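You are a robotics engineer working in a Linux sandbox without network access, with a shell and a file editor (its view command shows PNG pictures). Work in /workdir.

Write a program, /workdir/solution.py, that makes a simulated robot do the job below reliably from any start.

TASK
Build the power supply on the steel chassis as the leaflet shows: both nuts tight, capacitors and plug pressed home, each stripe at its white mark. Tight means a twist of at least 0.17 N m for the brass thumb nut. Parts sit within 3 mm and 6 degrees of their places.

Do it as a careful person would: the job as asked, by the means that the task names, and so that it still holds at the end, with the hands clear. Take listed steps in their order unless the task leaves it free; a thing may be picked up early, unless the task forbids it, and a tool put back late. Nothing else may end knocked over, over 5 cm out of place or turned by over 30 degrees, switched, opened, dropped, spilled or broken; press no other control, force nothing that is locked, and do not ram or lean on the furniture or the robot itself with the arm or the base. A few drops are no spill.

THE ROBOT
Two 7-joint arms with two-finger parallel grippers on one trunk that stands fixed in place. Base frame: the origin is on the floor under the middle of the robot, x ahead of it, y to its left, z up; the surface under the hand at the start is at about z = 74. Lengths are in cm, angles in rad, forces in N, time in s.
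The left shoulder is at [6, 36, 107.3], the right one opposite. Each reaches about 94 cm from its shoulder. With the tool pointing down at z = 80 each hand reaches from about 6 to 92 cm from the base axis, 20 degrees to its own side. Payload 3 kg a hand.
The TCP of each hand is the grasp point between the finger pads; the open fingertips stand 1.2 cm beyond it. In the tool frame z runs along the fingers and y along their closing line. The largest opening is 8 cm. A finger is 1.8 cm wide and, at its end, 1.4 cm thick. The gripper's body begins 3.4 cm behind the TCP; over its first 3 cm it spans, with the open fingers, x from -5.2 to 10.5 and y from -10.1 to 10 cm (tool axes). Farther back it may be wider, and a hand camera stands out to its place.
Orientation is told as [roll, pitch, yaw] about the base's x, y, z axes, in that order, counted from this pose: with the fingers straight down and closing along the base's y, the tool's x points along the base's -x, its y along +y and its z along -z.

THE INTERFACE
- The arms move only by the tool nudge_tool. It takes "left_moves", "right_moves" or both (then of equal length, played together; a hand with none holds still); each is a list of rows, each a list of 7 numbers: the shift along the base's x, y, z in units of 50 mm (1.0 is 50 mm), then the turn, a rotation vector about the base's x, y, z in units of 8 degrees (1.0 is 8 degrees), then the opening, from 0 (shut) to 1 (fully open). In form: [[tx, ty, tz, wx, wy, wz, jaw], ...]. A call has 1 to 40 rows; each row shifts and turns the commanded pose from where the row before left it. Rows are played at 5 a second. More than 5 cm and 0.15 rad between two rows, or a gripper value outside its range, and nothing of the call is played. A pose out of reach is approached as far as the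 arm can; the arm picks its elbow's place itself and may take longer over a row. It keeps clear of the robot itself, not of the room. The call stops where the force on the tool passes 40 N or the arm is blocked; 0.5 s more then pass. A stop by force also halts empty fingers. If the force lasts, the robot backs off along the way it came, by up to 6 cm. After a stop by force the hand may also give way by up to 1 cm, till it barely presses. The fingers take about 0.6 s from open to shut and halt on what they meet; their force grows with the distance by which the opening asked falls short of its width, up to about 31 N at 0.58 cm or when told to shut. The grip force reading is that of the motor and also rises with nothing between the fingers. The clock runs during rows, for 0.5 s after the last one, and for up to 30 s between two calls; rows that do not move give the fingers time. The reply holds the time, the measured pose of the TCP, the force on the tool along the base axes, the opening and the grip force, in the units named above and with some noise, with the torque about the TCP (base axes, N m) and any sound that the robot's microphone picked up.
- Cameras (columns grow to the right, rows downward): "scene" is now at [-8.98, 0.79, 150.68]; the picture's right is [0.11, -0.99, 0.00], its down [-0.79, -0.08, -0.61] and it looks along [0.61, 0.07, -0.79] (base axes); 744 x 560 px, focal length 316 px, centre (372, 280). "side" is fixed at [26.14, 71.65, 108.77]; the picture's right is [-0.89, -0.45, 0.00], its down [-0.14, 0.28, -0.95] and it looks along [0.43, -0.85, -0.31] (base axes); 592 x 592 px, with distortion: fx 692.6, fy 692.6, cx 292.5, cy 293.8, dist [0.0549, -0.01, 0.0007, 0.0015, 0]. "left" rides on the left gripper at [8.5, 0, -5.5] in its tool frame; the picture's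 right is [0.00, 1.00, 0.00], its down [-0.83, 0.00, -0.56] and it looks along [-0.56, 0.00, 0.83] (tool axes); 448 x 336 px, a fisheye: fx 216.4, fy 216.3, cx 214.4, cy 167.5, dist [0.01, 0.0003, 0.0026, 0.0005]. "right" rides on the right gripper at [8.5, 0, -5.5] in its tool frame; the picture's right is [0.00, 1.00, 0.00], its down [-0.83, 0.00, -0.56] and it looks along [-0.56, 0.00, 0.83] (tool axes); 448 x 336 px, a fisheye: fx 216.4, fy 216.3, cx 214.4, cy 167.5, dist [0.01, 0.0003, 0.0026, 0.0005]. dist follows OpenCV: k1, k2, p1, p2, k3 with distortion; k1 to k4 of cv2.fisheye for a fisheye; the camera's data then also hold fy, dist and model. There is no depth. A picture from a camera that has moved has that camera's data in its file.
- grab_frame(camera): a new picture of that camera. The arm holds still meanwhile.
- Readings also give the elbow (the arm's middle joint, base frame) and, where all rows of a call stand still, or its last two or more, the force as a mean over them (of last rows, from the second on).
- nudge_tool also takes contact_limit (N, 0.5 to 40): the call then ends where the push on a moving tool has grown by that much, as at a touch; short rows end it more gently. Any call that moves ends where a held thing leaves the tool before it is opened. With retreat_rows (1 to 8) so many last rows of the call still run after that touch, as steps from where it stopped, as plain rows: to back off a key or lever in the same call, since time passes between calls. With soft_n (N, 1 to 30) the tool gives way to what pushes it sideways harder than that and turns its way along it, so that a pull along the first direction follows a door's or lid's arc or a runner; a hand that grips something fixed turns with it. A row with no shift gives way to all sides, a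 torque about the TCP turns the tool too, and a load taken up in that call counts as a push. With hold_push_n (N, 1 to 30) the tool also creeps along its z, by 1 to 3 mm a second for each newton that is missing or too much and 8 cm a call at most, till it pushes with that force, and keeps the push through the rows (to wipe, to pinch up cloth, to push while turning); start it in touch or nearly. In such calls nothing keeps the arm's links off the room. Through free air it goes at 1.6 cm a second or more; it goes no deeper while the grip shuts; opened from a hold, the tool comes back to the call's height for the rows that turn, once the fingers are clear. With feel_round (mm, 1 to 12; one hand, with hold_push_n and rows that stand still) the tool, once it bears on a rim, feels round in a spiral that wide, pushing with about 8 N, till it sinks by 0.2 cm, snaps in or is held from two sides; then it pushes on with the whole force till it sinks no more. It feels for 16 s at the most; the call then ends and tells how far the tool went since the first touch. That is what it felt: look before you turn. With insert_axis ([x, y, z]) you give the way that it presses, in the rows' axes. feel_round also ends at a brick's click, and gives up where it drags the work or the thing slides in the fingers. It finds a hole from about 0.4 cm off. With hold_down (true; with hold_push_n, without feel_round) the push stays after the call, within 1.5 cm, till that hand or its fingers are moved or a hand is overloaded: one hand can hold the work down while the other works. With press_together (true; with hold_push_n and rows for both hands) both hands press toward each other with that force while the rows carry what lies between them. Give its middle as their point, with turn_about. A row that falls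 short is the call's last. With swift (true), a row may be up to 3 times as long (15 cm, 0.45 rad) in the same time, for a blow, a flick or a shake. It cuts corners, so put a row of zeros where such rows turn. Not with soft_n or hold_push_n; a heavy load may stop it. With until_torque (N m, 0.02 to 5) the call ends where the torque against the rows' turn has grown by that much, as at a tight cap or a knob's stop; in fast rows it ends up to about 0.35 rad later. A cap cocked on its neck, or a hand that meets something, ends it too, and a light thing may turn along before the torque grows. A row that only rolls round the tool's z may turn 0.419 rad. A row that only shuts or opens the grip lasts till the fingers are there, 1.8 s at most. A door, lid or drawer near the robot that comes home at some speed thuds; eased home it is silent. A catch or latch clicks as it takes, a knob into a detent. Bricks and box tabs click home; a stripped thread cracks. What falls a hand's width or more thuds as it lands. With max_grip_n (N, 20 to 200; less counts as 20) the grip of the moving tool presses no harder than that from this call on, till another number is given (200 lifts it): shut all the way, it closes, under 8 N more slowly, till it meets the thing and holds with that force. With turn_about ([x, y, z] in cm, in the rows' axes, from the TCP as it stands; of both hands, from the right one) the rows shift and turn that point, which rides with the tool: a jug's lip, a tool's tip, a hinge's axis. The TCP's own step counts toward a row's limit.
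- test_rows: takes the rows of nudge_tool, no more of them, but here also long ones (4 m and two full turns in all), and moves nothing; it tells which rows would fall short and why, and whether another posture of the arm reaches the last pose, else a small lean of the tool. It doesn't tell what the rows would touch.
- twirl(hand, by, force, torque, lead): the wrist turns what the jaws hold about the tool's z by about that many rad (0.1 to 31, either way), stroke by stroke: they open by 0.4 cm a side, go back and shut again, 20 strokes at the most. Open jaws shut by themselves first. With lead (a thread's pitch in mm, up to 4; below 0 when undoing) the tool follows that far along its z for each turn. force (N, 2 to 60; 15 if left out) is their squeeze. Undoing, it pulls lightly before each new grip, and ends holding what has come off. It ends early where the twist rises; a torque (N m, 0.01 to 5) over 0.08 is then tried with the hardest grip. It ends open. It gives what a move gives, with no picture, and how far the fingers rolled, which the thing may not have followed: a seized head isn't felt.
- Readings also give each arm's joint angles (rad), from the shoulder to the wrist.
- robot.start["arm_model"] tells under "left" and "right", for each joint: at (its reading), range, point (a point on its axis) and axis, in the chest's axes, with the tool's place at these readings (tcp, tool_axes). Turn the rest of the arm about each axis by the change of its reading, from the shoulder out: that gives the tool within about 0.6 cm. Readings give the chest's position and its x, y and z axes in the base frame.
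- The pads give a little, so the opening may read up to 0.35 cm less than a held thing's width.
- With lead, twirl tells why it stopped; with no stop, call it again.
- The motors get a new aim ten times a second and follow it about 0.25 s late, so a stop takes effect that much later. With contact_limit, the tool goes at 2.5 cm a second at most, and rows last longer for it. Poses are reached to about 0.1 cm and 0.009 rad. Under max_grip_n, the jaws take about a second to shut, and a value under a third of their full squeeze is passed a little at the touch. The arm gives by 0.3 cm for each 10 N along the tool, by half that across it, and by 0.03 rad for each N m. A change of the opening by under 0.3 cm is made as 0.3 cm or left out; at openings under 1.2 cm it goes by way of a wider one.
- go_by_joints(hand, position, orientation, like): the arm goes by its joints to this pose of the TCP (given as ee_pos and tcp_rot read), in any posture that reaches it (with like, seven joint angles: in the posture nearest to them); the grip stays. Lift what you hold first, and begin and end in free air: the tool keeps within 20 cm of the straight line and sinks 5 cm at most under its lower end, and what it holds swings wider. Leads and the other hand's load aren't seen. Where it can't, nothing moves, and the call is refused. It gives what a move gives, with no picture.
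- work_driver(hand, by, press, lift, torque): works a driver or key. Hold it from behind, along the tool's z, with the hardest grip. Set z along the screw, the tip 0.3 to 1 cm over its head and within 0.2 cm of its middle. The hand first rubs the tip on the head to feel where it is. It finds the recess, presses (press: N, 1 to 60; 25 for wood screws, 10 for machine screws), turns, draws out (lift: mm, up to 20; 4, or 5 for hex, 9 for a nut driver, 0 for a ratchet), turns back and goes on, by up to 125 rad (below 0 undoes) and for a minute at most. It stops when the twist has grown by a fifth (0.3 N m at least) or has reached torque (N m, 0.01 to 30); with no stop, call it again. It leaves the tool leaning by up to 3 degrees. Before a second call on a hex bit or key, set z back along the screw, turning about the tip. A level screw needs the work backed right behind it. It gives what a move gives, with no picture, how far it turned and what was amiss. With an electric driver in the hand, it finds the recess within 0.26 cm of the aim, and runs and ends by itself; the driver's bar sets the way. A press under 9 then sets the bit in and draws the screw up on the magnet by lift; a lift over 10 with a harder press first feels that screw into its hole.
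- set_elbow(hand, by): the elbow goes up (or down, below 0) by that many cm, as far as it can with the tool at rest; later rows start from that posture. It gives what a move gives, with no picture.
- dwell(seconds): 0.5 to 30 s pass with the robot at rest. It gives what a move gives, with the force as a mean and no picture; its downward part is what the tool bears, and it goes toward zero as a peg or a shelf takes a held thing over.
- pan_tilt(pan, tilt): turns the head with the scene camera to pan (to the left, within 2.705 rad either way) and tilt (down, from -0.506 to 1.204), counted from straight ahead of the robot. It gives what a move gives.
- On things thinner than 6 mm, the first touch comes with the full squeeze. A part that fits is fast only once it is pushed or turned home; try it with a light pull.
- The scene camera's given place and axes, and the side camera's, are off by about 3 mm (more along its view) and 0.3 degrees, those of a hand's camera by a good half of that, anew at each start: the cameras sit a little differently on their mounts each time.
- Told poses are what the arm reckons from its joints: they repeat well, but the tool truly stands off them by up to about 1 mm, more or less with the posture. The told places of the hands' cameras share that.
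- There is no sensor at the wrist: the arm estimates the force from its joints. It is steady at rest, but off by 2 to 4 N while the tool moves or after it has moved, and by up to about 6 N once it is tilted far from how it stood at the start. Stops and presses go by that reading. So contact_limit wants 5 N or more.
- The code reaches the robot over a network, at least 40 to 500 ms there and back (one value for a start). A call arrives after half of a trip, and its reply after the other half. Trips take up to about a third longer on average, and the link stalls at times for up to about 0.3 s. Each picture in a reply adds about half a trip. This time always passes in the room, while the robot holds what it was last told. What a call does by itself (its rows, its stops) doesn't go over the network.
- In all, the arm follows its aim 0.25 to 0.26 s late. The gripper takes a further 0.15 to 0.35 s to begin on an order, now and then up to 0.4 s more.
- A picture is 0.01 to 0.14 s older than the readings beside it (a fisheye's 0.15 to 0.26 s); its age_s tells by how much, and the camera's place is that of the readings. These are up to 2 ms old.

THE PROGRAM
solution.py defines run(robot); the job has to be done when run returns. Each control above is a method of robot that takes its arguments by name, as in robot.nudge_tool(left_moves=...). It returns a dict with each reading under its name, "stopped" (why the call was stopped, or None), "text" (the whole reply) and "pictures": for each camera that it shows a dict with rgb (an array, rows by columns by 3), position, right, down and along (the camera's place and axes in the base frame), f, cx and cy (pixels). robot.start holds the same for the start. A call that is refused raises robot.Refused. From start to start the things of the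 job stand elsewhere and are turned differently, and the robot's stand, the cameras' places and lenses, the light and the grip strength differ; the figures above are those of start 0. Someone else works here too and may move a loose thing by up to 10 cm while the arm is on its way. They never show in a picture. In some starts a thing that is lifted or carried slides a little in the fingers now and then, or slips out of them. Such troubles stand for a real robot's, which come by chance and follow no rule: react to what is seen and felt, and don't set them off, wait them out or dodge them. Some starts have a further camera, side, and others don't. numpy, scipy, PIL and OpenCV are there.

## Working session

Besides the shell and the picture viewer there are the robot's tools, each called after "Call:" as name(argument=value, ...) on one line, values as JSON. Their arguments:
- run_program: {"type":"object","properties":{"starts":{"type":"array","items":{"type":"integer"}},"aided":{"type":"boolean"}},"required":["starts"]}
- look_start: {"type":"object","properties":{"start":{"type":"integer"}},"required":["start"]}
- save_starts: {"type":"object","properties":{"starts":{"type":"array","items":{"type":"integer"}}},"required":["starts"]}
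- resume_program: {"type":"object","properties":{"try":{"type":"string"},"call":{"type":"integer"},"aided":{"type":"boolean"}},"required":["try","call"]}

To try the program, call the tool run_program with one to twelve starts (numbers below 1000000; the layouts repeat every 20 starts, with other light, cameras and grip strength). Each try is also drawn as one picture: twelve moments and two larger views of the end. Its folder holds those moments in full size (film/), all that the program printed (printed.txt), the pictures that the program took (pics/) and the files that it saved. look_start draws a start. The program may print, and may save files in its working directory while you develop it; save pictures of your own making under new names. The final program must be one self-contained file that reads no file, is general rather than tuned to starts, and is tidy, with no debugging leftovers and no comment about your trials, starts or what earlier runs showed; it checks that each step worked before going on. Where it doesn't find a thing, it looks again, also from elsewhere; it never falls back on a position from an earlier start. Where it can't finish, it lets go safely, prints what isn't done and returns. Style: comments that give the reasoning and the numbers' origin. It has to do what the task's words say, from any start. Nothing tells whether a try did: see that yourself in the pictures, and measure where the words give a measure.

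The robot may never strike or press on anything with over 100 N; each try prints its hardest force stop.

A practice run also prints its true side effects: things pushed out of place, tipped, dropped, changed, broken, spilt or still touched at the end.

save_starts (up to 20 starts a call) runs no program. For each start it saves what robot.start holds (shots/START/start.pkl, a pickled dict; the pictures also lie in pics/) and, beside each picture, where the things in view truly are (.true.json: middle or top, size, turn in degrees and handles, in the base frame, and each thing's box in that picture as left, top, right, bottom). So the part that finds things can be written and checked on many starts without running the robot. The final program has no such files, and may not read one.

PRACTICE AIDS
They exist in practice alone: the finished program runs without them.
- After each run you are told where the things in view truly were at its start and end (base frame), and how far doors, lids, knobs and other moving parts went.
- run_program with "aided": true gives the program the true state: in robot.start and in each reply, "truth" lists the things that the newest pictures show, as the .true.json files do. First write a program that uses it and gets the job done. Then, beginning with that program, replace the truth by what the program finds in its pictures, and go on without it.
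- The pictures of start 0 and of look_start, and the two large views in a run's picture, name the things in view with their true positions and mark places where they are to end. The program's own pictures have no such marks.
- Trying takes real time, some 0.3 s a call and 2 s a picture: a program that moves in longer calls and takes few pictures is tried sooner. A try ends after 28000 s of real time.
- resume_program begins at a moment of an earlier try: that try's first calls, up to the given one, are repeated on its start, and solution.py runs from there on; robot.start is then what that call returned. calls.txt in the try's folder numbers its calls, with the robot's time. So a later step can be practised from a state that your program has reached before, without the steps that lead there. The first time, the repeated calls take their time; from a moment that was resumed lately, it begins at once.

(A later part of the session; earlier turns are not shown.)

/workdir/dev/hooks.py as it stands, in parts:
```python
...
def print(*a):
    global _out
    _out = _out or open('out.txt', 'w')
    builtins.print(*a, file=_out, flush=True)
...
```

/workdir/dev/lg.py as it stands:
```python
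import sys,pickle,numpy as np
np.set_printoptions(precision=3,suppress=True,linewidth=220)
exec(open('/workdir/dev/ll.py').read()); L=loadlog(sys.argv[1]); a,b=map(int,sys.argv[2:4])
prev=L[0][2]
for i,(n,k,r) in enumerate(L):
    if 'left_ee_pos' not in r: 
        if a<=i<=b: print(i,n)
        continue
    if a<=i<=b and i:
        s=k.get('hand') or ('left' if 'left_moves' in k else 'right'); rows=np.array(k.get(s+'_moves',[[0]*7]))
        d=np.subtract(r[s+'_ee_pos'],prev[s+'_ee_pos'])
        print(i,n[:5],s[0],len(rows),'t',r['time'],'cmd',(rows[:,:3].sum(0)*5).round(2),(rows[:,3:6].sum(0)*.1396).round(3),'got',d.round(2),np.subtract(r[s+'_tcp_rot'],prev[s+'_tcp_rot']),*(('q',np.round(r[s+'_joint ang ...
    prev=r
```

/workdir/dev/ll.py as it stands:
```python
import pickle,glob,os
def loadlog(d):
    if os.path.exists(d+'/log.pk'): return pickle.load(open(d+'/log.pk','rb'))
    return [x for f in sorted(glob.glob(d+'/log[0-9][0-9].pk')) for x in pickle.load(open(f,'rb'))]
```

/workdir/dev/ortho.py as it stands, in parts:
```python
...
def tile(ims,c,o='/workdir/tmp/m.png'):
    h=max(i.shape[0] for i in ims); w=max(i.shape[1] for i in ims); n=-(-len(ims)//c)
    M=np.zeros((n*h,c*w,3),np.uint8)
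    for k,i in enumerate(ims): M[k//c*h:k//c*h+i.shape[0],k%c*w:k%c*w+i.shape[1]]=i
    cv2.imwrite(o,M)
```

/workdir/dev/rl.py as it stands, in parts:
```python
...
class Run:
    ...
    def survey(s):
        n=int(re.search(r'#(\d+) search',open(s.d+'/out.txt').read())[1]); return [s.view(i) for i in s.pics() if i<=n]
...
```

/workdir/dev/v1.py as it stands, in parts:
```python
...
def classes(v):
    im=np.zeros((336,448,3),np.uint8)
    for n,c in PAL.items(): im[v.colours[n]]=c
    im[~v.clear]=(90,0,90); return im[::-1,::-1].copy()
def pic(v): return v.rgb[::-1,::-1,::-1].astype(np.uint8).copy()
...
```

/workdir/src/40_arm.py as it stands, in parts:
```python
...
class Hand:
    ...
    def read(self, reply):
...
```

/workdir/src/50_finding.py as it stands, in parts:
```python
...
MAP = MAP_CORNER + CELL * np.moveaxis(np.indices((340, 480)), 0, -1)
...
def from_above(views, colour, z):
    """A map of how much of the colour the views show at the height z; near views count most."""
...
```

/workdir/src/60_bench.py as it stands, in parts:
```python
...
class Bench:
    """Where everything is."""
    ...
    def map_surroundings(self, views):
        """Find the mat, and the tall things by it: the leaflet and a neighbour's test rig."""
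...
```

```bash
cd /workdir && head -30 runs/023_start62/out.txt | cut -c1-190; cat src/50_finding.py
```

```text
#32 search chassis [52.19 5.00 2.76] err[-.11 -.00 -.34] y-90 tilt 0 [1.35]
#35 base chassi [52.30 5.00 2.87] err[.00 -.00 -.23] y-90 0.90 [.04 -.03 -.16 -.01 .01 -.01]
#42 base chassi [52.23 5.02 2.88] err[-.07 .02 -.22] y-90 0.89 [-.06 .04 -.18 -.00 .00 .00]
#45 base chassi [52.34 4.97 2.96] err[.04 -.03 -.14] y-90 0.86 [.09 -.03 -.16 .00 .01 -.00]
#52 base chassi [52.29 5.05 3.04] err[-.01 .05 -.06] y-90 0.89 [-.04 .11 -.16 .01 .00 -.00]
#57 base chassi [52.36 5.08 2.86] err[.06 .08 -.24] y-90 0.91 [.09 -.04 -.15 -.01 -.01 -.00]
#57 cal left [.06 .01 -.11 -.00 -.01 -.00] -0.01 6.86 5
#61 base chassi [52.31 5.02 2.78] err[.01 .02 -.32] y-90 0.90 [.01 -.03 -.27 -.01 -.00 .00]
#66 base chassi [52.20 4.94 2.80] err[-.10 -.06 -.30] y-90 0.90 [-.12 -.09 -.23 -.01 .00 -.00]
#69 base chassi [52.34 5.05 2.81] err[.04 .05 -.29] y-90 0.88 [.11 .11 -.23 -.01 .00 -.00]
#74 base chassi [52.27 4.93 2.85] err[-.03 -.07 -.25] y-90 0.87 [-.03 -.10 -.23 -.00 -.01 .00]
#79 base chassi [52.32 4.90 2.82] err[.02 -.10 -.28] y-90 0.89 [.04 -.03 -.24 -.00 .00 .00]
#79 cal right [-.01 -.10 -.22 -.00 -.00 -.00] -0.02 4.41 5
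#79 search transformer [37.68 12.00 1.49] err[-.02 -.00 -.01] tilt 0 [1.54]
#79 search capacitor [52.06 -24.70 1.48] err[-.04 .00 -.02] y123 t90 tilt 90 [1.24 1.18 .19]
#79 search capacitor [61.94 -22.27 1.47] err[-.06 .03 -.03] y-30 t90 tilt 90 [1.19 .19]
#79 search plug [39.58 -8.37 .72] err[-.02 .03 .02] y-179 t90 tilt 90 [1.40]
#79 search rubber disc [47.98 28.91 2.26] err[-.02 .01 -.04] tilt 0 [1.29 1.10 .25]
#79 search rubber disc [41.24 30.79 2.27] err[-.06 -.01 -.03] tilt 0 [1.07 .25]
#79 search steel disc [54.72 27.00 2.42] err[.02 -.00 .12] tilt 0 [1.39 .16 .11 .08]
#79 search wooden block [54.23 -15.47 .62] err[-.07 .03 -.08] y-90 tilt 0 [1.21]
#79 search heat sink [41.83 -22.83 1.02] err[.03 -.03 .02] y13 tilt 0 [1.17]
#79 search thumb nut [40.37 -13.34 1.18] err[-.03 -.04 -.02] tilt 0 [1.28]
#79 search thumb nut
#79 search rectifier [41.37 -2.83 .81] err[-.03 -.03 -.09] y-133 tilt 0 [1.08 .14]
#88 search thumb nut
#97 search thumb nut
#109 search thumb nut
#118 search thumb nut
#136 search thumb nut


# ---------------------------------------------------------------------------- finding things
# Maps of the bench have a row for each x and a column for each y within the arms' reach.

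CELL = 0.25
MAP_CORNER = np.array([15.0, -60.0])
MAP = MAP_CORNER + CELL * np.moveaxis(np.indices((340, 480)), 0, -1)


def cells(points):
    index = np.rint((points[..., :2] - MAP_CORNER) / CELL).astype(int)
    return tuple(np.clip(index[..., i], 0, MAP.shape[i] - 1) for i in (0, 1))


def stamp(heights, solids, pose, corner=MAP_CORNER):
    """Raise a map to each solid's top wherever that solid covers it."""
    for solid in solids:
        points = apply(pose, corners(solid))
        outline = cv2.convexHull(np.rint((points[:, :2] - corner)[:, ::-1] / CELL * 16).astype(np.int32))
        covered = cv2.fillConvexPoly(np.zeros(heights.shape, np.uint8), outline, 1, shift=4) > 0
        heights[covered] = np.maximum(heights[covered], points[:, 2].max())
    return heights


def biggest_patch(mask):
    """The rectangle round the largest connected part of a mask; the robot stands square to the table."""
    patch = np.zeros(mask.shape, bool)
    parts = cv2.connectedComponentsWithStats(mask.astype(np.uint8))[2][1:]
    if len(parts):
        left, top, width, height, _ = parts[parts[:, cv2.CC_STAT_AREA].argmax()]
        patch[top:top + height, left:left + width] = True
    return patch


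def from_above(views, colour, z):
    """A map of how much of the colour the views show at the height z; near views count most."""
    total, weights = np.zeros((2, *MAP.shape[:2]), np.float32)
    coarse = cv2.resize(MAP, None, fx=0.25, fy=0.25, interpolation=cv2.INTER_AREA)
    coarse = np.dstack([coarse, np.full(coarse.shape[:2], z)])
    for view in views:
        nearness = (30 / np.maximum(norm(coarse - view.camera[:3, 3], axis=-1), 30)) ** 4
        table = np.dstack([view.pixels(coarse), nearness]).astype(np.float32)
        u, v, nearness = cv2.split(cv2.resize(table, None, fx=4, fy=4))
        shown, clear = (cv2.remap(image.astype(np.float32), u, v, cv2.INTER_LINEAR)
                        for image in (view.colours[colour], view.clear))
        total += shown * clear * nearness
        weights += clear * nearness
    return total / (weights + 0.01)


def shown_share(view, kind, pose):
    """How much of the thing lies in the clear part of the view."""
    pixels = view.pixels(apply(pose, list(product(*np.linspace(*bounds(kind.marked), 4).T))))
    return cv2.remap(view.clear.astype(np.float32), pixels[None].astype(np.float32), None, 0).mean()


def best_views(views, kind, pose, count=3):
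    """The views that show most pixels of the thing."""
    def size(view):
        return shown_share(view, kind, pose) / norm(view.camera[:3, 3] - apply(pose, kind.middle))
    return [view for view in sorted(views, key=size)[-count:] if shown_share(view, kind, pose) > 0.4]


def overlap(kind, pose, views):
    """How well the kind's colour fills its outline, and only that (0 to 1); and a better place."""
    low, high = bounds(kind.marked)
    frame = apply(pose, list(product(*np.linspace(low - 0.5, high + 0.5, 3).T)))
    level = apply(pose, kind.middle)[2]
    both, either, pull = 0, 1, np.zeros(3)
    for view in views:
        pixels, last = view.pixels(frame), (view.lens.width - 1, view.lens.height - 1)
        window = np.rint(np.linspace(*np.clip([pixels.min(0), pixels.max(0)], 0, last), 40))
        u, v = np.meshgrid(*window.astype(int).T)
        face = cast(kind.solids, pose, view.camera, view.lens.rays(u, v))[0].reshape(u.shape)
        drawn = np.isin(face, kind.marked_faces) & view.clear[v, u]
        beside = (spread_out(drawn, 4) > 0) & ~view.alike[v, u]
        seen = view.colours[kind.colour][v, u] & view.clear[v, u] & (beside | (face > 0))
        both, either = both + (drawn & seen).sum(), either + (drawn | seen).sum()
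        if seen.any() and drawn.any():
            ends = [view.on_level(u[mask], v[mask], level).mean(0) for mask in (drawn, seen)]
            pull += (ends[1] - ends[0]) * (drawn | seen).sum()
    return both / either, shift(*pull / either) @ pose


def rim_shown(pose, views):
    """The share of the steel disc's rim along which the views show an edge. That has to tell it,
    for the chassis and the table have its colour."""
    radius, _, top = STEEL_DISC.solids[0].high
    rim = radius * np.exp(1j * np.arange(48) * FULL_TURN / 48)
    rim, shown = apply(pose, np.c_[rim.real, rim.imag, np.full(48, top)]), []
    for view in views:
        pixels = view.pixels(rim).astype(np.float32)
        edges, clear = (cv2.remap(image.astype(np.float32), pixels[None], None, cv2.INTER_LINEAR)[0]
                        for image in (view.edges, view.clear))
        across = np.angle(np.gradient(pixels @ [1, 1j])) + np.pi / 2
        shown += list((edges @ [1, 1j] * np.exp(-2j * across)).real[clear > 0.5] > 0.3)
    return sum(shown) / (len(shown) + 1)


def rim_map(views, z):
    """A map of how well the edges at the height z form the steel disc's rim round each place."""
    across, down = slopes(from_above(views, "light", z))
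    edges = (across + 1j * down) ** 2
    edges *= (spread_out(from_above(views, "grey", z), 2) > 0.5) / (blurred(abs(edges), 1.5) + 1e-4)
    offsets = CELL * (np.arange(-12, 13) + 1j * np.arange(-12, 13)[:, None])
    ring = np.exp(-np.square((abs(offsets) - STEEL_DISC.solids[0].high[0]) / CELL))
    ring = ring / ring.sum() * np.exp(2j * np.angle(offsets))
    return cv2.filter2D(edges.real, -1, ring.real) + cv2.filter2D(edges.imag, -1, ring.imag)


Sighting = namedtuple("Sighting", "score kind pose overlap share")


def scored(kind, guess, views, spread, frame, **options):
    """Fit the kind near the guess, and score it by colour and edges: 1 is as usual."""
    found = fit(kind.solids, guess, views, spread, frame, **options)
    filled = rim_shown(found.pose, views) if kind is STEEL_DISC else overlap(kind, found.pose, views)[0]
    return Sighting(filled * found.share / kind.usual_match, kind, found.pose, filled, found.share)


def best_of(sightings):
    return max(filter(None, sightings), key=lambda seen: seen.score, default=None)


def distinct(sightings):
    """The sightings less those that repeat an earlier one."""
    def same(a, b):
        return apart(a.pose, b.pose) < 0.7 and a.pose[2, :3] @ b.pose[2, :3] > 0.9
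    return [seen for n, seen in enumerate(sightings) if not any(same(seen, other) for other in sightings[:n])]


def can_roll(kind, pose):
    return kind is CAPACITOR and 1 < tilt(pose) < 2


def sighting(kind, guess, views, rise, tip=0.0, **options):
    """The kind near the guess, whose height is known to within rise, and its tilt to within tip."""
    swing = 0.3 if kind.period or 0.1 < tilt(guess) < 3 else 0
    frame = placed(turn(z=heading(guess, 2)), apply(guess, kind.middle))
    roll = max(0.3 * can_roll(kind, guess), tip)
    return scored(kind, guess, views, [0.5, 0.5, rise, roll, tip, swing], frame, **options)


def leaning(seen, views):
    """A fallen thing may lean on another; that is believed only if it fits clearly better."""
    kind, middle = seen.kind, shift(*apply(seen.pose, seen.kind.middle))
    best = best_of(sighting(kind, middle @ turn(*tip) @ inv(middle) @ seen.pose, views, 1, 0.4, shrinks=(2,), rounds=10)
                   for tip in ((0, 0), (0.5, 0), (-0.5, 0), (0, 0.5), (0, -0.5)))
    best = sighting(kind, best.pose, views, 1, 0.4, shrinks=(1,))
    tipped = np.arccos(np.clip(best.pose[2, :3] @ seen.pose[2, :3], -1, 1))
    if tipped < 0.1:
        best = sighting(kind, placed(seen.pose, best.pose[:3, 3]), views, 1)
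    return best if best.score > 1.1 * seen.score else seen


def fit_outline(kind, guess, view):
    """The chassis or the block to about 1 mm. In case it has moved far, its colour gives a second guess."""
    moved = guess
    for _ in range(3):
        moved = overlap(kind, moved, [view])[1]
    fits = (fit(kind.solids, pose, [view], [0.5, 0.5, 0, 0, 0, 0.1], shrinks=(4, 2)) for pose in (guess, moved))
    return max(fits, key=lambda found: found.gain).pose


def fit_print(kind, guesses, view, spread=(0.04, 0.04, 0.05, 0, 0, 0.02)):
    """The same by its flat marks, which are sharper than any of its edges. As far as the parts
    hide them, it keeps to the first guess."""
    def near(pose):
        return fit(marks, pose, [view.within(view.outline([face], pose))], spread, rounds=10)

    face, *marks = board_print() if kind is CHASSIS else block_print()
    found = near(guesses[0])
    if found.share < 0.6:       # the marks draw the fit in from only about 0.25 cm
        steps = -0.35, 0, 0.35
        found = max((near(shift(x, y, 0) @ guess) for x, y, guess in product(steps, steps, guesses)),
                    key=lambda found: found.gain)
    return found


def identify(kind, guesses, views, rise=0.15):
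    """The best sighting among guesses whose place is rough and whose heading is unknown."""
    views = best_views(views, kind, guesses[0])
    size = norm(np.subtract(*bounds(kind.solids)))
    ranked = []
    for guess in guesses:
        period = FULL_TURN if 0.1 < tilt(guess) < 3 else kind.period
        middle = shift(*apply(guess, kind.middle))
        # The outline of a long thing has already told its heading, but for a half turn.
        for yaw in np.arange(0, max(period - 0.01, 0.01), np.pi if size > 12 else np.pi / 8):
            pose = overlap(kind, middle @ turn(z=yaw) @ inv(middle) @ guess, views)[1]
            ranked.append(overlap(kind, pose, views))
    ranked.sort(key=lambda entry: -entry[0])
    distance = min((norm(view.camera[:3, 3] - guesses[0][:3, 3]) for view in views), default=30)
    shrink = int(np.clip(7 * size / distance, 1, 4))    # which leaves it about 30 pixels long
    rough = partial(sighting, kind, views=views, rise=rise, shrinks=(shrink,), rounds=5)
    best = best_of(rough(pose) for filled, pose in ranked[:16] if filled > max(0.3, 0.85 * ranked[0][0]))
    if best and best.overlap > 0.5 and can_roll(kind, best.pose):
        middle = shift(*kind.middle)
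        best = best_of(rough(best.pose @ middle @ turn(x=end, z=roll) @ inv(middle))
                       for end in (0, np.pi) for roll in np.arange(12) * np.pi / 6)
    return best and sighting(kind, best.pose, views, rise, shrinks=(shrink, (shrink + 1) // 2))


def likely_places(kind, rests, views, allowed, count):
    """Where the kind's colour has its outline, seen from above: lists of guesses, one a rest."""
    reach = int(norm(np.subtract(*bounds(kind.marked))) / 2 / CELL) + 6
    layers = []
    for rest in rests:
        x, y, z = apply(rest, kind.middle)
        shown = from_above(views, kind.colour, z)
        period = np.pi if kind.period or tilt(rest) > 0.1 else 0.01
        poses = [turn(z=yaw) @ shift(-x, -y, 0) @ rest for yaw in np.arange(0, period, 2 / (reach - 6))]
        scores = []
        for pose in poses:
            outline = stamp(np.zeros((2 * reach + 1,) * 2), kind.marked, pose, -reach * CELL) > 0
            inside, beside = (cv2.filter2D(shown, -1, kernel.astype(np.float32))
                              for kernel in (outline, spread_out(outline, min(4, reach // 4)) - outline))
            scores.append(inside / (outline.sum() + beside))
        if kind is STEEL_DISC:
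            scores = np.sqrt(np.maximum(scores * rim_map(views, z), 0))
        layers.append((poses, np.max(scores, 0), np.argmax(scores, 0)))
    best = np.max([score for _, score, _ in layers], 0).astype(np.float32)
    best *= allowed & (best == spread_out(best, 2 / CELL))
    for _ in range(count):
        cell = np.unravel_index(best.argmax(), best.shape)
        if best[cell] < 0.2:
            return
        yield [shift(*MAP[cell], 0) @ poses[which[cell]] for poses, _, which in layers]
        best[norm(MAP - MAP[cell], axis=-1) < 2] = 0


LEAFLET_HALF_WIDTH, LEAFLET_SLOPE = 21.0, 26.5 / 19.3


def find_leaflet(views, allowed):
    """The middle of the leaflet's foot, a step up in brightness as long as the sheet is wide."""
    light, grey = (from_above(views, colour, 0.1) for colour in ("light", "grey"))
    step = np.clip((np.roll(light, -1, 0) - np.roll(light, 1, 0)) / 0.6, 0, 1) * np.roll(grey, -3, 0)
    step *= allowed
    reach = int(LEAFLET_HALF_WIDTH / CELL)
    best, foot = 0.2, None
    for yaw in np.arange(-20, 20.1, 0.5) * DEG:
        x, y, _ = apply(turn(z=yaw), np.outer(np.arange(-reach, reach + 1), [0, 1, 0])).T + reach
        line = np.zeros((2 * reach + 1,) * 2, np.float32)
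        line[np.rint(x).astype(int), np.rint(y).astype(int)] = 1
        score = cv2.filter2D(step, -1, line / line.sum(), borderType=cv2.BORDER_CONSTANT)
        if score.max() > best:
            best = score.max()
            foot = shift(*MAP[np.unravel_index(score.argmax(), score.shape)], 0) @ turn(z=yaw)
    return foot
```

```bash
cd /workdir && cat src/60_bench.py; cat dev/crop.py | head -30
```

```text
# ---------------------------------------------------------------------------- the bench

class Thing:
    """One piece of the kit. Its pose is None while it is not known, its seat till it is fitted;
    bound_for is where it was last being taken, stopovers where it has been laid on the way;
    failures are the moves with it that went wrong."""

    def __init__(self, kind):
        self.kind, self.failures, self.stopovers = kind, [], []
        self.pressed = self.misfit = False
        self.pose = self.last_seen = self.bound_for = self.seat = None

    def peg(self):
        """A loose disc up in the air lies on a peg of the peg board: that peg and its share of board."""
        on_peg = self.kind in DISCS and abs(self.pose[2, 3] - PEG_TOP) < 0.55 and self.bound_for is None
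        return [rod("board", 3.5, (-PEG_TOP, -1)), rod("peg", 1.2, (-1, 0))] if on_peg else []


CONVINCING, SURE = 0.55, 0.7    # true sightings mostly score over 0.8, look-alikes under 0.5


class Bench:
    """Where everything is."""

    def __init__(self):
        # In the order of the search: what is found no longer misleads the search for the rest.
        self.things = [Thing(kind) for kind in (
            CHASSIS, TRANSFORMER, CAPACITOR, CAPACITOR, PLUG, RUBBER_DISC, RUBBER_DISC,
            STEEL_DISC, BLOCK, SINK, NUT, NUT, RECTIFIER)]
        self.chassis, self.block = (self.of_kind(kind)[0] for kind in (CHASSIS, BLOCK))
        self.fixtures = np.zeros(MAP.shape[:2], np.float32)
        self.mat = np.ones(MAP.shape[:2], bool)

    def of_kind(self, kind):
        return [thing for thing in self.things if thing.kind is kind]

    def known(self, but=None):
        return [thing for thing in self.things if thing.pose is not None and thing is not but]

    def lost(self):
        return [thing for thing in self.things if thing.pose is None]

    def loose(self):
        return [thing for thing in self.known() if thing.kind.grips and thing.seat is None]

    def note(self, thing, pose):
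        """Take down a new pose, or None for a lost thing. What is on the chassis goes with it."""
        if thing is self.chassis and pose is not None:
            for part in self.things:
                if part.seat is not None:
                    part.pose = pose @ part.seat
                elif part in self.loose() and (abs((inv(thing.last_seen) @ part.pose)[:2, 3] - PLATE_MIDDLE) < PLATE_HALF).all():
                    part.pose = at_height(pose, 0) @ inv(at_height(thing.last_seen, 0)) @ part.pose
        thing.pose, thing.last_seen = pose, thing.pose if pose is None else pose

    def map_surroundings(self, views):
        """Find the mat, and the tall things by it: the leaflet and a neighbour's test rig."""
        self.mat = biggest_patch(cv2.blur(from_above(views, "mat", 0), (9, 9)) > 0.9)
        if not self.mat.any():
            raise Setback("the mat was not found")
        front = MAP[self.mat][:, 0].min()
        # The rig begins with a blue supply, 10 cm high on a base; no part of the kit shows 50 cm2
        # of blue. Meters stand on its outer side, and a leaflet of their own behind them.
        blue = from_above(views, "blue", 1.5) * (MAP[..., 0] < front + 50)
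        supply = MAP[biggest_patch(cv2.blur(blue, (7, 7)) > 0.5)]
        if len(supply) * CELL ** 2 > 50:
            outward = np.array([1, np.sign(supply[:, 1].mean())])
            x, y = np.moveaxis(MAP * outward - (supply * outward).min(0) + 0.5, -1, 0)
            self.fixtures = np.clip((x - 8) * LEAFLET_SLOPE, 12, 27) * (x > 0) * (y > 0)
        near_mat = spread_out(self.mat, 10 / CELL) > 0
        foot = find_leaflet(views, near_mat & (MAP[..., 0] > front + 15))
        if foot is None:
            raise Setback("the leaflet was not found")
        x, y = np.moveaxis((MAP - foot[:2, 3]) @ foot[:2, :2], -1, 0)
        sheet = np.clip(x * LEAFLET_SLOPE, 0, 27) * (abs(y) < LEAFLET_HALF_WIDTH + 0.7)
        self.fixtures = np.maximum(self.fixtures, sheet).astype(np.float32)
        return foot

    def search(self, views, things, fallen=False, least=SURE):
        """Look for lost things in these views; a fallen one may lie any way, on other things."""
        # Things are laid out on the mat and moved by up to 10 cm; the table ends 2.7 cm in front of it.
        allowed = (spread_out(self.mat, 12 / CELL) > 0) & (self.fixtures < 3)
        allowed &= MAP[..., 0] > MAP[self.mat][:, 0].min() - 2
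        heights, unexplained = self.heights(), [copy(view) for view in views]

        def take_out(thing):
            for view in unexplained:
                view.hide(thing.kind.solids + thing.peg(), thing.pose)

        def staged(thing, pose):
            return [self.staged(view, thing, pose) for view in best_views(views, thing.kind, pose)]

        def possible(seen):
            """It is neither sunk into the table, nor just its twin once more."""
            return seen and apply(seen.pose, corners(seen.kind.solids[0]))[:, 2].min() > -0.5 < seen.pose[2, 3] and all(
                norm(difference(seen.pose, twin.pose)[:3]) > 1.2 for twin in self.known() if twin.kind is seen.kind)

        for thing in self.known():
            if thing not in (self.chassis, self.block):
                take_out(thing)
        for thing in things:
            kind, choices = thing.kind, [(thing.kind.rests, allowed)]
            if fallen:
                lying = [np.eye(4), *(rest for rest in kind.rests if tilt(rest) > 1), *kind.tumbles]
                choices += [([raised(rest, z) for rest in lying], allowed & (spread_out(abs(heights - z) < 0.5, 4) > 0))
                            for z in (0, PLATE_TOP, BOARD_TOP, 4, 5.2)]
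            found = [identify(kind, guesses, unexplained) for rests, where in choices
                     for guesses in likely_places(kind, rests, unexplained, where, 6)]
            found += [identify(kind, [pose], staged(thing, pose))
                      for pose in (thing.last_seen, thing.bound_for) if pose is not None]
            found = sorted(filter(possible, found), key=lambda seen: -seen.score)
            if fallen and kind.grips:
                found = [leaning(seen, staged(thing, seen.pose))
                         for seen in distinct(found)[:3] if seen.score > 0.5 * found[0].score]
            best = best_of(filter(possible, found))
            if best and best.score > least:
                self.note(thing, best.pose)
                take_out(thing)
            trace("search", thing, found)

    def map_peg_board(self):
        """Each disc that was found on its peg tells a square of the board, in line with the others."""
        discs = [thing for thing in self.known() if thing.peg()]
        for disc in discs:
            x, y = max((difference(other.pose, disc.pose)[:2] for other in discs), key=norm)
            pose = shift(*disc.pose[:2, 3], PEG_TOP) @ turn(z=np.arctan2(y, x))
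            board, peg = disc.peg()
            stamp(self.fixtures, [board._replace(round=False), peg], pose)

    def heights(self, but=None):
        heights = self.fixtures.copy()
        for thing in self.known(but):
            stamp(heights, thing.kind.solids, thing.pose)
        return heights

    def grounded(self, thing):
        """The thing's pose, at just the height of what it rests on if it is near that."""
        if thing in (self.chassis, self.block):
            return raised(thing.pose, -thing.pose[2, 3])
        points = apply(thing.pose, thing.kind.points)
        foot = thing.pose[2, 3] if tilt(thing.pose) < 0.1 else points[:, 2].min()    # pins go in holes
        gaps = self.heights(but=thing)[cells(points)] - foot
        gap = gaps[abs(gaps).argmin()]
        return raised(thing.pose, gap if abs(gap) < 0.6 else 0)

    def staged(self, view, thing, pose):
        """The view with the other things as its scenery, less the pixels where they hide this one."""
        own = view.faces_and_depth(thing.kind.solids, pose)[1]
        view, nearest = copy(view), np.full_like(own, 1e3)
        for number, other in enumerate(self.known(thing)):
            faces, depth = view.faces_and_depth(other.kind.solids, other.pose)
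            view.scenery = np.where(depth < nearest, -faces - 100 * number, view.scenery)
            view.alike = np.where(depth < nearest, thing.kind.colour in other.kind.colours, view.alike)
            nearest = np.minimum(nearest, depth)
        view.covered = spread_out((nearest < own - 0.4) & (own < 1e3), 2) > 0
        return view.within(~view.covered)

    def accept(self, thing, pose, convincing):
        self.note(thing, pose if convincing else None)
        if not convincing:
            raise Setback(f"the {thing.kind.name} is not where it was")
        return pose

    def measure_base(self, base, view, **options):
        """Bring the pose of the chassis or the block up to date; what stands on it has moved along."""
        guess = at_height(base.pose, 0)
        self.note(base, fit_outline(base.kind, guess, self.staged(view, base, guess)))
        if apart(base.pose, guess) > 0.3:
            self.note(base, fit_outline(base.kind, base.pose, self.staged(view, base, base.pose)))
        found = fit_print(base.kind, [base.pose, guess], self.staged(view, base, base.pose), **options)
        trace("base", base, found.pose, found.share, difference(found.pose, guess))
        self.accept(base, shift(*found.pose[:2, 3], 0) @ turn(z=heading(found.pose)), found.share > 0.4)
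        return found

    def measure(self, part, views, guesses, rise=0.0, tip=0.0):
        """Bring the pose of a part up to date. If it is not there, it counts as lost."""
        kind, views = part.kind, [self.staged(view, part, guesses[0]) for view in views]
        if kind.leans(guesses[0]):
            rise, tip = max(rise, 0.1), max(tip, 0.05)
        found = best_of(sighting(kind, guess, views, rise, tip) for guess in guesses)
        if kind.period == FULL_TURN or found.score < 0.8:      # a keyed part is tried every way round
            turned = identify(kind, guesses, views, rise)
            turned = turned and sighting(kind, turned.pose, views, rise, tip)
            # From above its lid, a lying capacitor shows neither lid nor pins.
            if turned and turned.score > found.score * (1.1 if can_roll(kind, found.pose) else 1):
                found = turned
        pose = nearest_alike(found.pose, guesses[0], kind.period)
        gone = shown_share(views[-1], kind, pose) > 0.4 and overlap(kind, pose, views[-1:])[0] < 0.2
        trace("part", part, pose, found.overlap, overlap(kind, pose, views[-1:])[0], found.score, difference(pose, guesses[0]))
        return self.accept(part, pose, found.score > CONVINCING and not gone)
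exec(open('/workdir/dev/rl.py').read())
def crop(R,i,p,r=56,s=2):
    v=R.view(i); u,w=v.pixels(np.array(p,float)); im=cv2.getRectSubPix(v.rgb[...,::-1].astype(np.uint8),(2*r,2*r),(float(u),float(w)))[::-1,::-1]
    im=cv2.resize(im,(224,224),interpolation=cv2.INTER_CUBIC); cv2.putText(im,str(i),(3,14),0,.45,(0,255,255),1); return im
def near(R,p,a,b,n):
    ids=[i for i in R.pics() if a<=i<=b]
    def d(i):
        v=R.view(i); u,w=v.pixels(np.array(p,float)).astype(int)
        return norm(v.camera[:3,3]-p) if 0<=u<448 and 0<=w<336 and v.clear[w,u] else 999
    return sorted(sorted(ids,key=d)[:n])
if __name__=='__main__' and len(sys.argv)>1:
    ims=[]
    for a in sys.argv[1:]:
        run,p,rg,n,r=a.split('/'); R=Run('/workdir/runs/'+run); p=np.array(eval(p)); 
        ims+=[crop(R,i,p,int(r)) for i in near(R,p,*map(int,rg.split(':')),int(n))]
    while len(ims)%6: ims.append(ims[0]*0)
    cv2.imwrite('/workdir/tmp/m.png',np.vstack([np.hstack(ims[i:i+6]) for i in range(0,len(ims),6)]))
```

```bash
cd /workdir && cat > tmp/h1.py <<'E'
exec(open('/workdir/dev/rl.py').read())
R=Run('/workdir/runs/023_start62')
sv=R.survey(); b=Bench(); b.map_surroundings(sv)
print(MAP[b.mat].min(0),MAP[b.mat].max(0))
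im=np.dstack([from_above(sv,'mat',0),from_above(sv,'brass',1.2),b.mat*.4])*255
im=im[::-1,::-1].astype(np.uint8)
tile([cv2.resize(im,(448,336)),pic(sv[2]),classes(sv[2])],3,'tmp/m.png')
E
python3 tmp/h1.py
```

```text
[ 33.25 -25.5 ] [72.75 34.  ]
```

View /workdir/tmp/m.png

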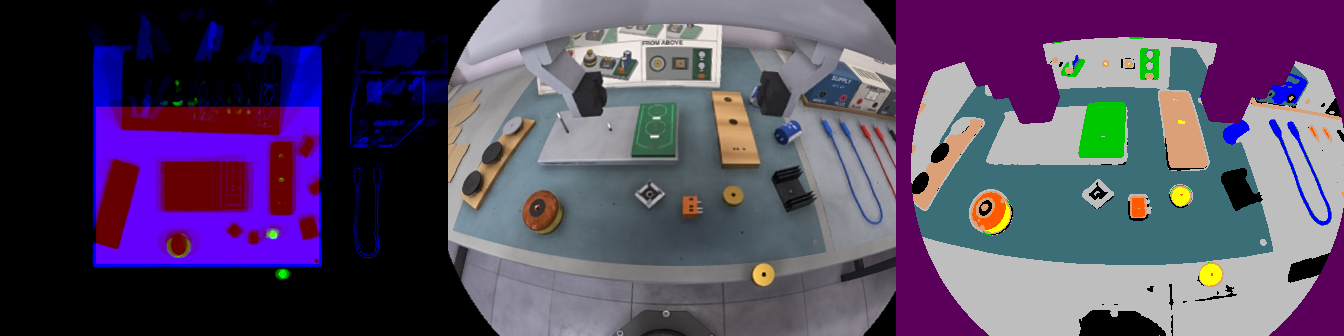

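```bash
cd /workdir && sed -n '186,230p' runs/023_start31/out.txt | cut -c1-170; echo; sed -n '150,262p' runs/023_start37/out.txt | grep -v -E " (part|shut|base) " | cut -c1-170
```

```text
#628 hold plug [53.48 -15.61 3.40] err[-.02 -.01 .00] y90 0.82 0.81
#630 down l p[52.13 -15.66 2.98] F[ 0.8 -2.   2.7] w2.3 [-.03 .05 -.01]
#639 part plug [53.43 -15.64 1.92] err[-.07 .06 .02] y91 0.81 0.80 1.61 [-.02 .01 -.03 .00 -.00 -.00]
#639 move ===== capacitor right lay grip 0 gap 0.80 bite 0.80 cost 2.81 [59.53 -23.79 1.49 1.13 -.00 .00] [41.08 -8.37 1.49 .08 -.00 .00]
#643 part capaci [59.95 -22.97 1.49] err[-.05 -.07 -.01] y65 t90 0.94 0.94 1.04 [.06 .01 -.00 -.08 -.16 -.00]
#647 part capaci [59.92 -22.96 1.50] err[-.08 -.06 .00] y65 t90 0.91 0.87 1.14 [-.03 .01 .02 .05 .10 .00]
#650 shut r p[59.52 -23.80 1.58] F[-0.1  0.8 -0.1] w2.86 [-.04 -.03 .07 .00 -.00 .00]
#652 grip capaci [59.90 -22.95 1.50] err[-.00 -.05 .00] y-29 t90
#658 SLID capaci [41.94 -8.26 1.98] err[-.06 .04 -.02] y85 t89 0.58 0.17 [.01 .00 .21 .00 .01 -.00]
#661 SLID capaci [41.94 -8.28 2.01] err[-.06 .02 .01] y92 t90 0.57 0.17
   [663 nudge_tool t=1309.5] touch | 
   [664 nudge_tool t=1311.0] touch | 
#664 down r p[41.05 -8.37 1.74] F[-1.1 -0.7  0.6] w2.85 [-.00 -.00 .01]
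#671 part capaci [42.00 -8.67 1.52] err[.00 .03 .02] y-85 t90 0.90 0.92 1.23 [.03 -.38 .02 .20 .02 .01]
#671 move ===== capacitor right stand grip 0 gap 0.80 bite 0.58 cost 5.53 [41.12 -8.76 1.97 3.23 .96 .00] [59.24 -16.06 4.10 1.50 -.61 .00]
#674 base wooden [59.28 -15.57 .68] err[-.02 -.07 -.02] y-90 0.94 [.00 -.02 -.02 -.00 .00 -.00]
#677 part capaci [42.00 -8.69 1.47] err[-.00 .01 -.03] y-85 t90 0.94 0.94 1.38 [-.00 -.05 .00 -.03 -.00 -.01]
#681 part capaci [41.97 -8.69 1.45] err[-.03 .01 -.05] y-85 t90 0.91 0.88 1.34 [-.03 .01 -.02 -.00 -.00 .00]
#685 shut r p[41.04 -8.79 2.01] F[ 4.3 -1.7 -1.5] w2.9 [-.04 -.02 .06 -.00 -.00 -.00]
#687 grip capaci [41.96 -8.71 1.45] err[-.04 -.01 -.05] y-86 t90
#696 hold capaci [59.27 -15.60 4.62] err[-.03 -.10 .02] y-105 0.68 0.68
#701 down r p[59.28 -16.11 4.14] F[-1.   0.9  4.2] w2.9 [-.02 -.04 .02]
#708 part capaci [59.31 -15.53 3.20] err[.01 -.03 .00] y-105 0.87 0.69 1.40 [-.02 .02 -.01 .00 -.00 .01]
#708 move ===== capacitor right lay grip 0 gap 0.80 bite 0.80 cost 2.96 [67.63 -23.69 1.49 -1.01 -.00 .00] [41.43 -7.74 1.49 2.13 -.00 .00]
#715 part capaci [67.18 -22.95 1.49] err[-.02 -.05 -.01] y121 t90 0.92 0.92 1.19 [.07 .01 .00 .02 -.04 -.02]
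#720 part capaci [67.19 -22.95 1.51] err[-.01 -.05 .01] y121 t90 0.94 0.95 1.13 [.00 .00 .03 .00 -.01 .00]
#724 shut r p[67.65 -23.71 1.51] F[0.5 0.5 1.2] w2.88 [-.02 -.01 -.01 -.00 -.00 .00]
#726 grip capaci [67.17 -22.96 1.52] err[-.03 -.06 .02] y33 t90
#732 hold capaci [41.95 -8.55 2.16] err[.05 -.05 -.04] y-126 t90 0.78 0.78
   [738 nudge_tool t=1425.4] touch | 
   [739 nudge_tool t=1427.0] touch | 
#739 down r p[41.42 -7.77 1.49] F[-0.8  1.1  3.3] w2.88 [.02 .02 -.01]
#746 part capaci [41.67 -8.62 1.51] err[-.03 -.02 .01] y-148 t90 0.96 0.95 1.22 [-.24 -.11 .02 .03 -.05 -.00]
#746 move ===== capacitor right stand grip 0 gap 0.80 bite 0.59 cost 5.11 [41.19 -7.88 1.97 2.13 .96 .00] [65.32 -16.01 4.10 1.67 -.61 .00]
#749 base wooden [59.30 -15.59 .69] err[.00 -.09 -.01] y-90 0.95 [.02 -.02 -.01 .00 .00 .01]
#752 part capaci [41.63 -8.60 1.49] err[-.07 -.00 -.01] y-148 t90 0.96 0.96 1.23 [-.04 .02 .00 .01 -.02 .00]
#756 part capaci [41.65 -8.58 1.48] err[-.05 .02 -.02] y-148 t90 0.92 0.89 1.22 [.01 .01 -.00 .02 -.02 -.01]
#760 shut r p[41.17 -7.86 1.97] F[ 3.8 -0.5 -4.9] w2.91 [-.00 -.03 .00 -.00 .00 .00]
#762 grip capaci [41.64 -8.59 1.48] err[-.06 .01 -.02] y-148 t90
   [764 nudge_tool t=1465.6] the held thing left the tool | 
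Setback: the capacitor slipped out.
   [765 dwell t=1467.2]  | heard: thud, thud, thud, thud
#776 search capacitor [73.81 -36.10 1.41] err[14.51 -20.60 -1.79] y-105 tilt 90 [.56 .50 .41]
#776 search plug [53.47 -15.67 1.88] err[-.03 .03 -.02] y91 tilt 0 [1.61]
#785 search capacitor [60.36 -36.99 .48] err[1.06 -21.49 -2.72] y-105 tilt 101 [.36]

#498 hold plug [43.49 -25.45 3.39] err[-.01 .05 .09] y90 0.83 0.83
#505 down l p[42.20 -25.55 2.99] F[1.1 0.  3.3] w2.33 [.04 .06 -.05]
#516 move ===== capacitor right lay grip 0 gap 0.80 bite 0.80 cost 3.76 [45.38 -35.47 1.48 2.28 -.00 .00] [70.29 -28.65 1.48 -.34 -.00 .00]
#531 grip capaci [46.10 -36.14 1.50] err[-.00 -.04 -.00] y-140 t90
#538 hold capaci [69.48 -28.41 2.18] err[-.12 -.01 -.02] y-105 t90 0.77 0.77
   [540 nudge_tool t=1094.9] touch | 
   [541 nudge_tool t=1096.7] touch | 
#541 down r p[70.29 -28.65 1.43] F[0.8 1.9 0.7] w2.88 [.01 .00 .01]
#548 move ===== capacitor right stand grip 0 gap 0.80 bite 0.59 cost 6.80 [70.38 -28.40 1.97 2.79 -.61 .00] [49.38 -24.98 4.10 1.44 .96 .00]
   [556 nudge_tool t=1121.3] the arm was blocked | the right wrist leant on something, up to 81 N / hardest press of base, trunk or arm so far: 81 N
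Setback: the hand met something on its way.
   [557 dwell t=1122.8]  | hardest press of base, trunk or arm so far: 81 N
   [558 nudge_tool t=1124.8]  | hardest press of base, trunk or arm so far: 81 N
   [559 nudge_tool t=1130.4]  | hardest press of base, trunk or arm so far: 81 N
   [560 dwell t=1131.5]  | hardest press of base, trunk or arm so far: 81 N
   [562 nudge_tool t=1133.5]  | hardest press of base, trunk or arm so far: 81 N
   [563 dwell t=1134.5]  | hardest press of base, trunk or arm so far: 81 N
   [565 nudge_tool t=1136.6]  | hardest press of base, trunk or arm so far: 81 N
   [566 dwell t=1137.7]  | hardest press of base, trunk or arm so far: 81 N
#567 search capacitor [69.47 -28.16 1.57] err[-.13 -.06 .07] y71 t90 tilt 90 [1.29]
   [568 nudge_tool t=1158.8]  | hardest press of base, trunk or arm so far: 81 N
   [569 nudge_tool t=1160.0]  | hardest press of base, trunk or arm so far: 81 N
   [570 dwell t=1161.0]  | hardest press of base, trunk or arm so far: 81 N
   [572 nudge_tool t=1163.0]  | hardest press of base, trunk or arm so far: 81 N
   [573 dwell t=1164.1]  | hardest press of base, trunk or arm so far: 81 N
#574 block [.90 497.22] [.93 699.69] [.54 265.80] [.64 350.95]
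#574 move ===== capacitor right stand grip 0 gap 0.80 bite 0.59 cost 9.40 [70.32 -28.45 1.97 2.80 -.61 .00] [49.51 -25.09 4.08 .93 .96 .00]
   [575 nudge_tool t=1168.7]  | hardest press of base, trunk or arm so far: 81 N
   [576 dwell t=1169.8]  | hardest press of base, trunk or arm so far: 81 N
   [578 nudge_tool t=1174.5]  | hardest press of base, trunk or arm so far: 81 N
   [579 dwell t=1175.5]  | hardest press of base, trunk or arm so far: 81 N
   [581 nudge_tool t=1179.7] the arm was blocked (hand on something outside) | the right wrist leant on something, up to 76 N / hardest press of base, trunk or arm so far
Setback: the hand met something on its way.
   [582 dwell t=1181.2]  | hardest press of base, trunk or arm so far: 81 N
   [583 nudge_tool t=1183.2]  | hardest press of base, trunk or arm so far: 81 N
   [584 nudge_tool t=1189.5]  | hardest press of base, trunk or arm so far: 81 N
   [585 dwell t=1190.5]  | hardest press of base, trunk or arm so far: 81 N
   [587 nudge_tool t=1192.5]  | hardest press of base, trunk or arm so far: 81 N
   [588 dwell t=1193.5]  | hardest press of base, trunk or arm so far: 81 N
   [590 nudge_tool t=1195.5]  | hardest press of base, trunk or arm so far: 81 N
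   [591 dwell t=1196.5]  | hardest press of base, trunk or arm so far: 81 N
#592 search capacitor [69.48 -28.15 1.53] err[-.12 -.05 .03] y71 t90 tilt 90 [1.27]
   [593 nudge_tool t=1217.2]  | hardest press of base, trunk or arm so far: 81 N
   [594 nudge_tool t=1218.6]  | hardest press of base, trunk or arm so far: 81 N
   [595 dwell t=1219.7]  | hardest press of base, trunk or arm so far: 81 N
   [597 nudge_tool t=1221.6]  | hardest press of base, trunk or arm so far: 81 N
   [598 dwell t=1222.7]  | hardest press of base, trunk or arm so far: 81 N
#599 block [.89 501.83] [.92 681.21] [.54 267.32] [.64 340.72]
#599 move ===== capacitor right lay grip 0 gap 0.80 bite 0.80 cost 4.64 [70.32 -28.44 1.47 -.35 -.00 .00] [31.71 -17.52 1.47 2.27 -.00 .00]
   [600 nudge_tool t=1229.8]  | hardest press of base, trunk or arm so far: 81 N
   [601 dwell t=1230.8]  | hardest press of base, trunk or arm so far: 81 N
   [603 nudge_tool t=1233.2]  | hardest press of base, trunk or arm so far: 81 N
   [604 nudge_tool t=1236.8]  | hardest press of base, trunk or arm so far: 81 N
   [605 dwell t=1237.9]  | hardest press of base, trunk or arm so far: 81 N
   [607 nudge_tool t=1241.2]  | hardest press of base, trunk or arm so far: 81 N
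   [608 nudge_tool t=1242.6]  | hardest press of base, trunk or arm so far: 81 N
   [609 nudge_tool t=1244.3]  | hardest press of base, trunk or arm so far: 81 N
   [610 dwell t=1245.4]  | hardest press of base, trunk or arm so far: 81 N
#611 grip capaci [69.60 -28.13 1.50] err[-.00 -.03 -.00] y70 t90
   [612 nudge_tool t=1247.2]  | hardest press of base, trunk or arm so far: 81 N
   [613 nudge_tool t=1253.0]  | hardest press of base, trunk or arm so far: 81 N
   [614 nudge_tool t=1254.6]  | hardest press of base, trunk or arm so far: 81 N
   [615 nudge_tool t=1255.8]  | hardest press of base, trunk or arm so far: 81 N
   [616 dwell t=1256.8]  | hardest press of base, trunk or arm so far: 81 N
#617 hold capaci [32.29 -18.19 2.15] err[-.01 .01 .05] y-140 t90 0.78 0.78
   [618 nudge_tool t=1258.4]  | hardest press of base, trunk or arm so far: 81 N
   [619 nudge_tool t=1259.6] touch | hardest press of base, trunk or arm so far: 81 N
   [620 nudge_tool t=1261.1] touch | hardest press of base, trunk or arm so far: 81 N
#620 down r p[31.69 -17.46 1.55] F[1.4 1.4 0.5] w2.88 [-.06 -.02 -.05]
   [621 nudge_tool t=1262.7]  | hardest press of base, trunk or arm so far: 81 N
   [622 nudge_tool t=1264.7]  | hardest press of base, trunk or arm so far: 81 N
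   [623 dwell t=1265.8]  | hardest press of base, trunk or arm so far: 81 N
   [625 nudge_tool t=1267.5]  | hardest press of base, trunk or arm so far: 81 N
   [626 dwell t=1268.6]  | hardest press of base, trunk or arm so far: 81 N
#627 move ===== capacitor right stand grip 0 gap 0.80 bite 0.59 cost 4.96 [31.69 -17.48 1.97 2.28 .96 .00] [55.53 -25.89 4.09 2.25 -.61 .00]
   [628 nudge_tool t=1274.2]  | hardest press of base, trunk or arm so far: 81 N
   [629 dwell t=1275.3]  | hardest press of base, trunk or arm so far: 81 N
   [631 nudge_tool t=1279.0]  | hardest press of base, trunk or arm so far: 81 N
   [632 dwell t=1280.1]  | hardest press of base, trunk or arm so far: 81 N
   [634 nudge_tool t=1283.9]  | hardest press of base, trunk or arm so far: 81 N
   [635 nudge_tool t=1285.5]  | hardest press of base, trunk or arm so far: 81 N
   [636 dwell t=1286.6]  | hardest press of base, trunk or arm so far: 81 N
   [638 nudge_tool t=1290.3]  | hardest press of base, trunk or arm so far: 81 N
   [639 nudge_tool t=1291.0]  | hardest press of base, trunk or arm so far: 81 N
   [640 nudge_tool t=1292.4]  | hardest press of base, trunk or arm so far: 81 N
   [641 nudge_tool t=1294.2]  | hardest press of base, trunk or arm so far: 81 N
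   [642 dwell t=1295.3]  | hardest press of base, trunk or arm so far: 81 N
#643 grip capaci [32.24 -18.15 1.46] err[-.06 -.05 -.04] y-140 t90
   [644 nudge_tool t=1297.1]  | hardest press of base, trunk or arm so far: 81 N
   [645 nudge_tool t=1298.5] the held thing left the tool | hardest press of base, trunk or arm so far: 81 N
Setback: the capacitor slipped out.
   [646 dwell t=1300.1]  | heard: thud, thud, thud / hardest press of base, trunk or arm so far: 81 N
   [647 nudge_tool t=1301.7]  | hardest press of base, trunk or arm so far: 81 N
   [648 nudge_tool t=1303.6]  | hardest press of base, trunk or arm so far: 81 N
   [649 nudge_tool t=1309.5]  | hardest press of base, trunk or arm so far: 81 N
   [650 dwell t=1310.5]  | hardest press of base, trunk or arm so far: 81 N
```

```bash
cd /workdir && python3 dev/lg.py runs/023_start31 763 766; python3 dev/lg.py runs/023_start37 644 646; python3 dev/lg.py runs/023_start37 549 559;  python3 dev/lg.py runs/023_start37 578 581; cat dev/slips.py; grep -h "hardest press" runs/0[12]*/out.txt | wc -l; grep -l "leant" runs/0*/out.txt
```

```text
763 nudge r 5 t 1463.7 cmd [0.  0.  1.5] [0. 0. 0.] got [0.01 0.03 1.54] [0. 0. 0.] p [41.18, -7.83, 77.55] F [3.3, -0.8, -6.1] w 2.91  
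764 nudge r 18 t 1465.6 cmd [24.17 -8.16  6.76] [ 1.474  0.503 -0.45 ] got [ 2.46 -0.88  6.77] [-0.002 -0.162 -0.054] p [43.64, -8.71, 84.32] F [1.5, 0.1, -4.4] w 0.0 STOP 
765 dwell r 1 t 1467.2 cmd [0 0 0] [0. 0. 0.] got [0. 0. 0.] [0.    0.001 0.   ] p [43.64, -8.71, 84.32] F [1.9, 0.2, -4.5] w 0.0  {'seconds': 1}
766 nudge r 3 t 1468.8 cmd [0. 0. 0.] [0. 0. 0.] got [0. 0. 0.] [0. 0. 0.] p [43.64, -8.71, 84.32] F [2.0, 0.1, -4.6] w 0.99  
644 nudge r 5 t 1297.1 cmd [0.  0.  1.5] [0. 0. 0.] got [-0.04 -0.03  1.46] [0.002 0.    0.   ] p [31.6, -17.47, 77.32] F [5.0, 0.7, -4.1] w 2.95  
645 nudge r 17 t 1298.5 cmd [23.91 -8.38  4.26] [ 1.215  0.995 -0.001] got [ 2.52 -0.8   4.28] [ 0.002 -0.161  0.003] p [34.12, -18.27, 81.6] F [3.5, 0.7, -3.5] w 0.0 STOP 
646 dwell r 1 t 1300.1 cmd [0 0 0] [0. 0. 0.] got [ 0.   -0.01 -0.01] [-0.003  0.    -0.001] p [34.12, -18.28, 81.59] F [3.0, 0.9, -3.9] w 0.0  {'seconds': 1}
549 nudge r 17 t 1110.3 cmd [-24.55   9.72   2.5 ] [-0.001 -0.001  1.782] got [-24.5    9.66   2.47] [-0.004  0.     1.782] p [50.03, -20.47, 84.98] F [1.7, 1.7, 0.2] w 7.97  
550 nudge r 2 t 1111.2 cmd [ 0.    0.   -2.52] [0. 0. 0.] got [ 0.    0.02 -2.52] [0. 0. 0.] p [50.03, -20.45, 82.46] F [1.0, 3.1, -0.8] w 7.97  
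551 dwell r 1 t 1112.3 cmd [0 0 0] [0. 0. 0.] got [0.   0.   0.02] [0. 0. 0.] p [50.03, -20.45, 82.48] F [1.1, 3.2, -0.6] w 7.97  {'seconds': 0.5}
552 grab_frame
553 nudge r 14 t 1116.1 cmd [15.   -5.99  1.18] [-0.001  0.002  1.352] got [15.01 -5.98  1.2 ] [0.005 0.004 1.354] p [65.04, -26.43, 83.68] F [0.9, 2.7, -0.6] w 4.58  
554 dwell r 1 t 1117.2 cmd [0 0 0] [0. 0. 0.] got [-0.01  0.03 -0.03] [ 0.     0.    -0.001] p [65.03, -26.4, 83.65] F [0.9, 2.7, -0.7] w 4.58  {'seconds': 0.5}
555 grab_frame
556 nudge r 8 t 1121.3 cmd [ 5.41 -2.07  1.3 ] [0.211 0.577 0.006] got [ 3.5  -1.62  1.43] [-0.007 -0.519  0.009] p [68.53, -28.02, 85.08] F [0.5, 2.2, 0.4] w 4.58 STOP 
557 dwell r 1 t 1122.8 cmd [0 0 0] [0. 0. 0.] got [0.   0.   0.02] [0.002 0.    0.   ] p [68.53, -28.02, 85.1] F [0.5, 2.2, 0.5] w 4.58  {'seconds': 1}
558 nudge r 7 t 1124.8 cmd [0. 0. 3.] [0. 0. 0.] got [-0.04  0.03  2.95] [0. 0. 0.] p [68.49, -27.99, 88.05] F [-1.1, 3.4, 0.4] w 4.58  
559 nudge r 25 t 1130.4 cmd [3.75 5.48 3.15] [-0.357  0.063 -2.801] got [3.74 5.46 3.18] [ 0.     0.513 -2.804] p [72.23, -22.53, 91.23] F [0.5, 1.1, 0.1] w 7.97  
578 nudge r 18 t 1174.5 cmd [12.71 -5.1   0.83] [-0.004 -0.001  1.868] got [12.81 -5.07  0.79] [0.004 0.01  1.87 ] p [65.05, -26.49, 83.28] F [1.4, 0.8, -0.2] w 4.58  
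579 dwell r 1 t 1175.5 cmd [0 0 0] [0. 0. 0.] got [0.   0.01 0.  ] [ 0.     0.    -0.001] p [65.05, -26.48, 83.28] F [1.3, 0.8, -0.3] w 4.58  {'seconds': 0.5}
580 grab_frame
581 nudge r 8 t 1179.7 cmd [ 5.37 -2.    1.64] [ 0.211  0.579 -0.   ] got [ 3.4  -1.49  1.88] [-0.013 -0.522  0.009] p [68.45, -27.97, 85.16] F [-0.2, 2.5, 0.4] w 4.58 STOP 
import sys,re,glob
for f in sorted(sum((glob.glob(f'runs/{d}*/out.txt') for d in sys.argv[1:]),[])):
    L=open(f).read().split('\n'); mv=gr=None
    for i,l in enumerate(L):
        if '=====' in l: mv=l
        if ' grip ' in l and '=====' not in l and l[0]=='#': gr=l
        if 'slipped out' in l and mv and gr and 'DROP' not in L[i-1]:
            s=next((x for x in L[i:i+40] if ' search ' in x and gr.split()[2] in x),'')
            v=re.findall(r'\[(.*?)\]',mv)
            print(f[5:-8],gr.split()[0],gr.split()[2],'from',v[0].split()[:3],'to',v[1].split()[:3],L[i-1][:14].strip(),'->',s[s.find('['):][:22], re.search(r'tilt \d+',s)[0] if 'tilt' in s else '')
1095
runs/018_start8/out.txt
runs/023_start37/out.txt
```

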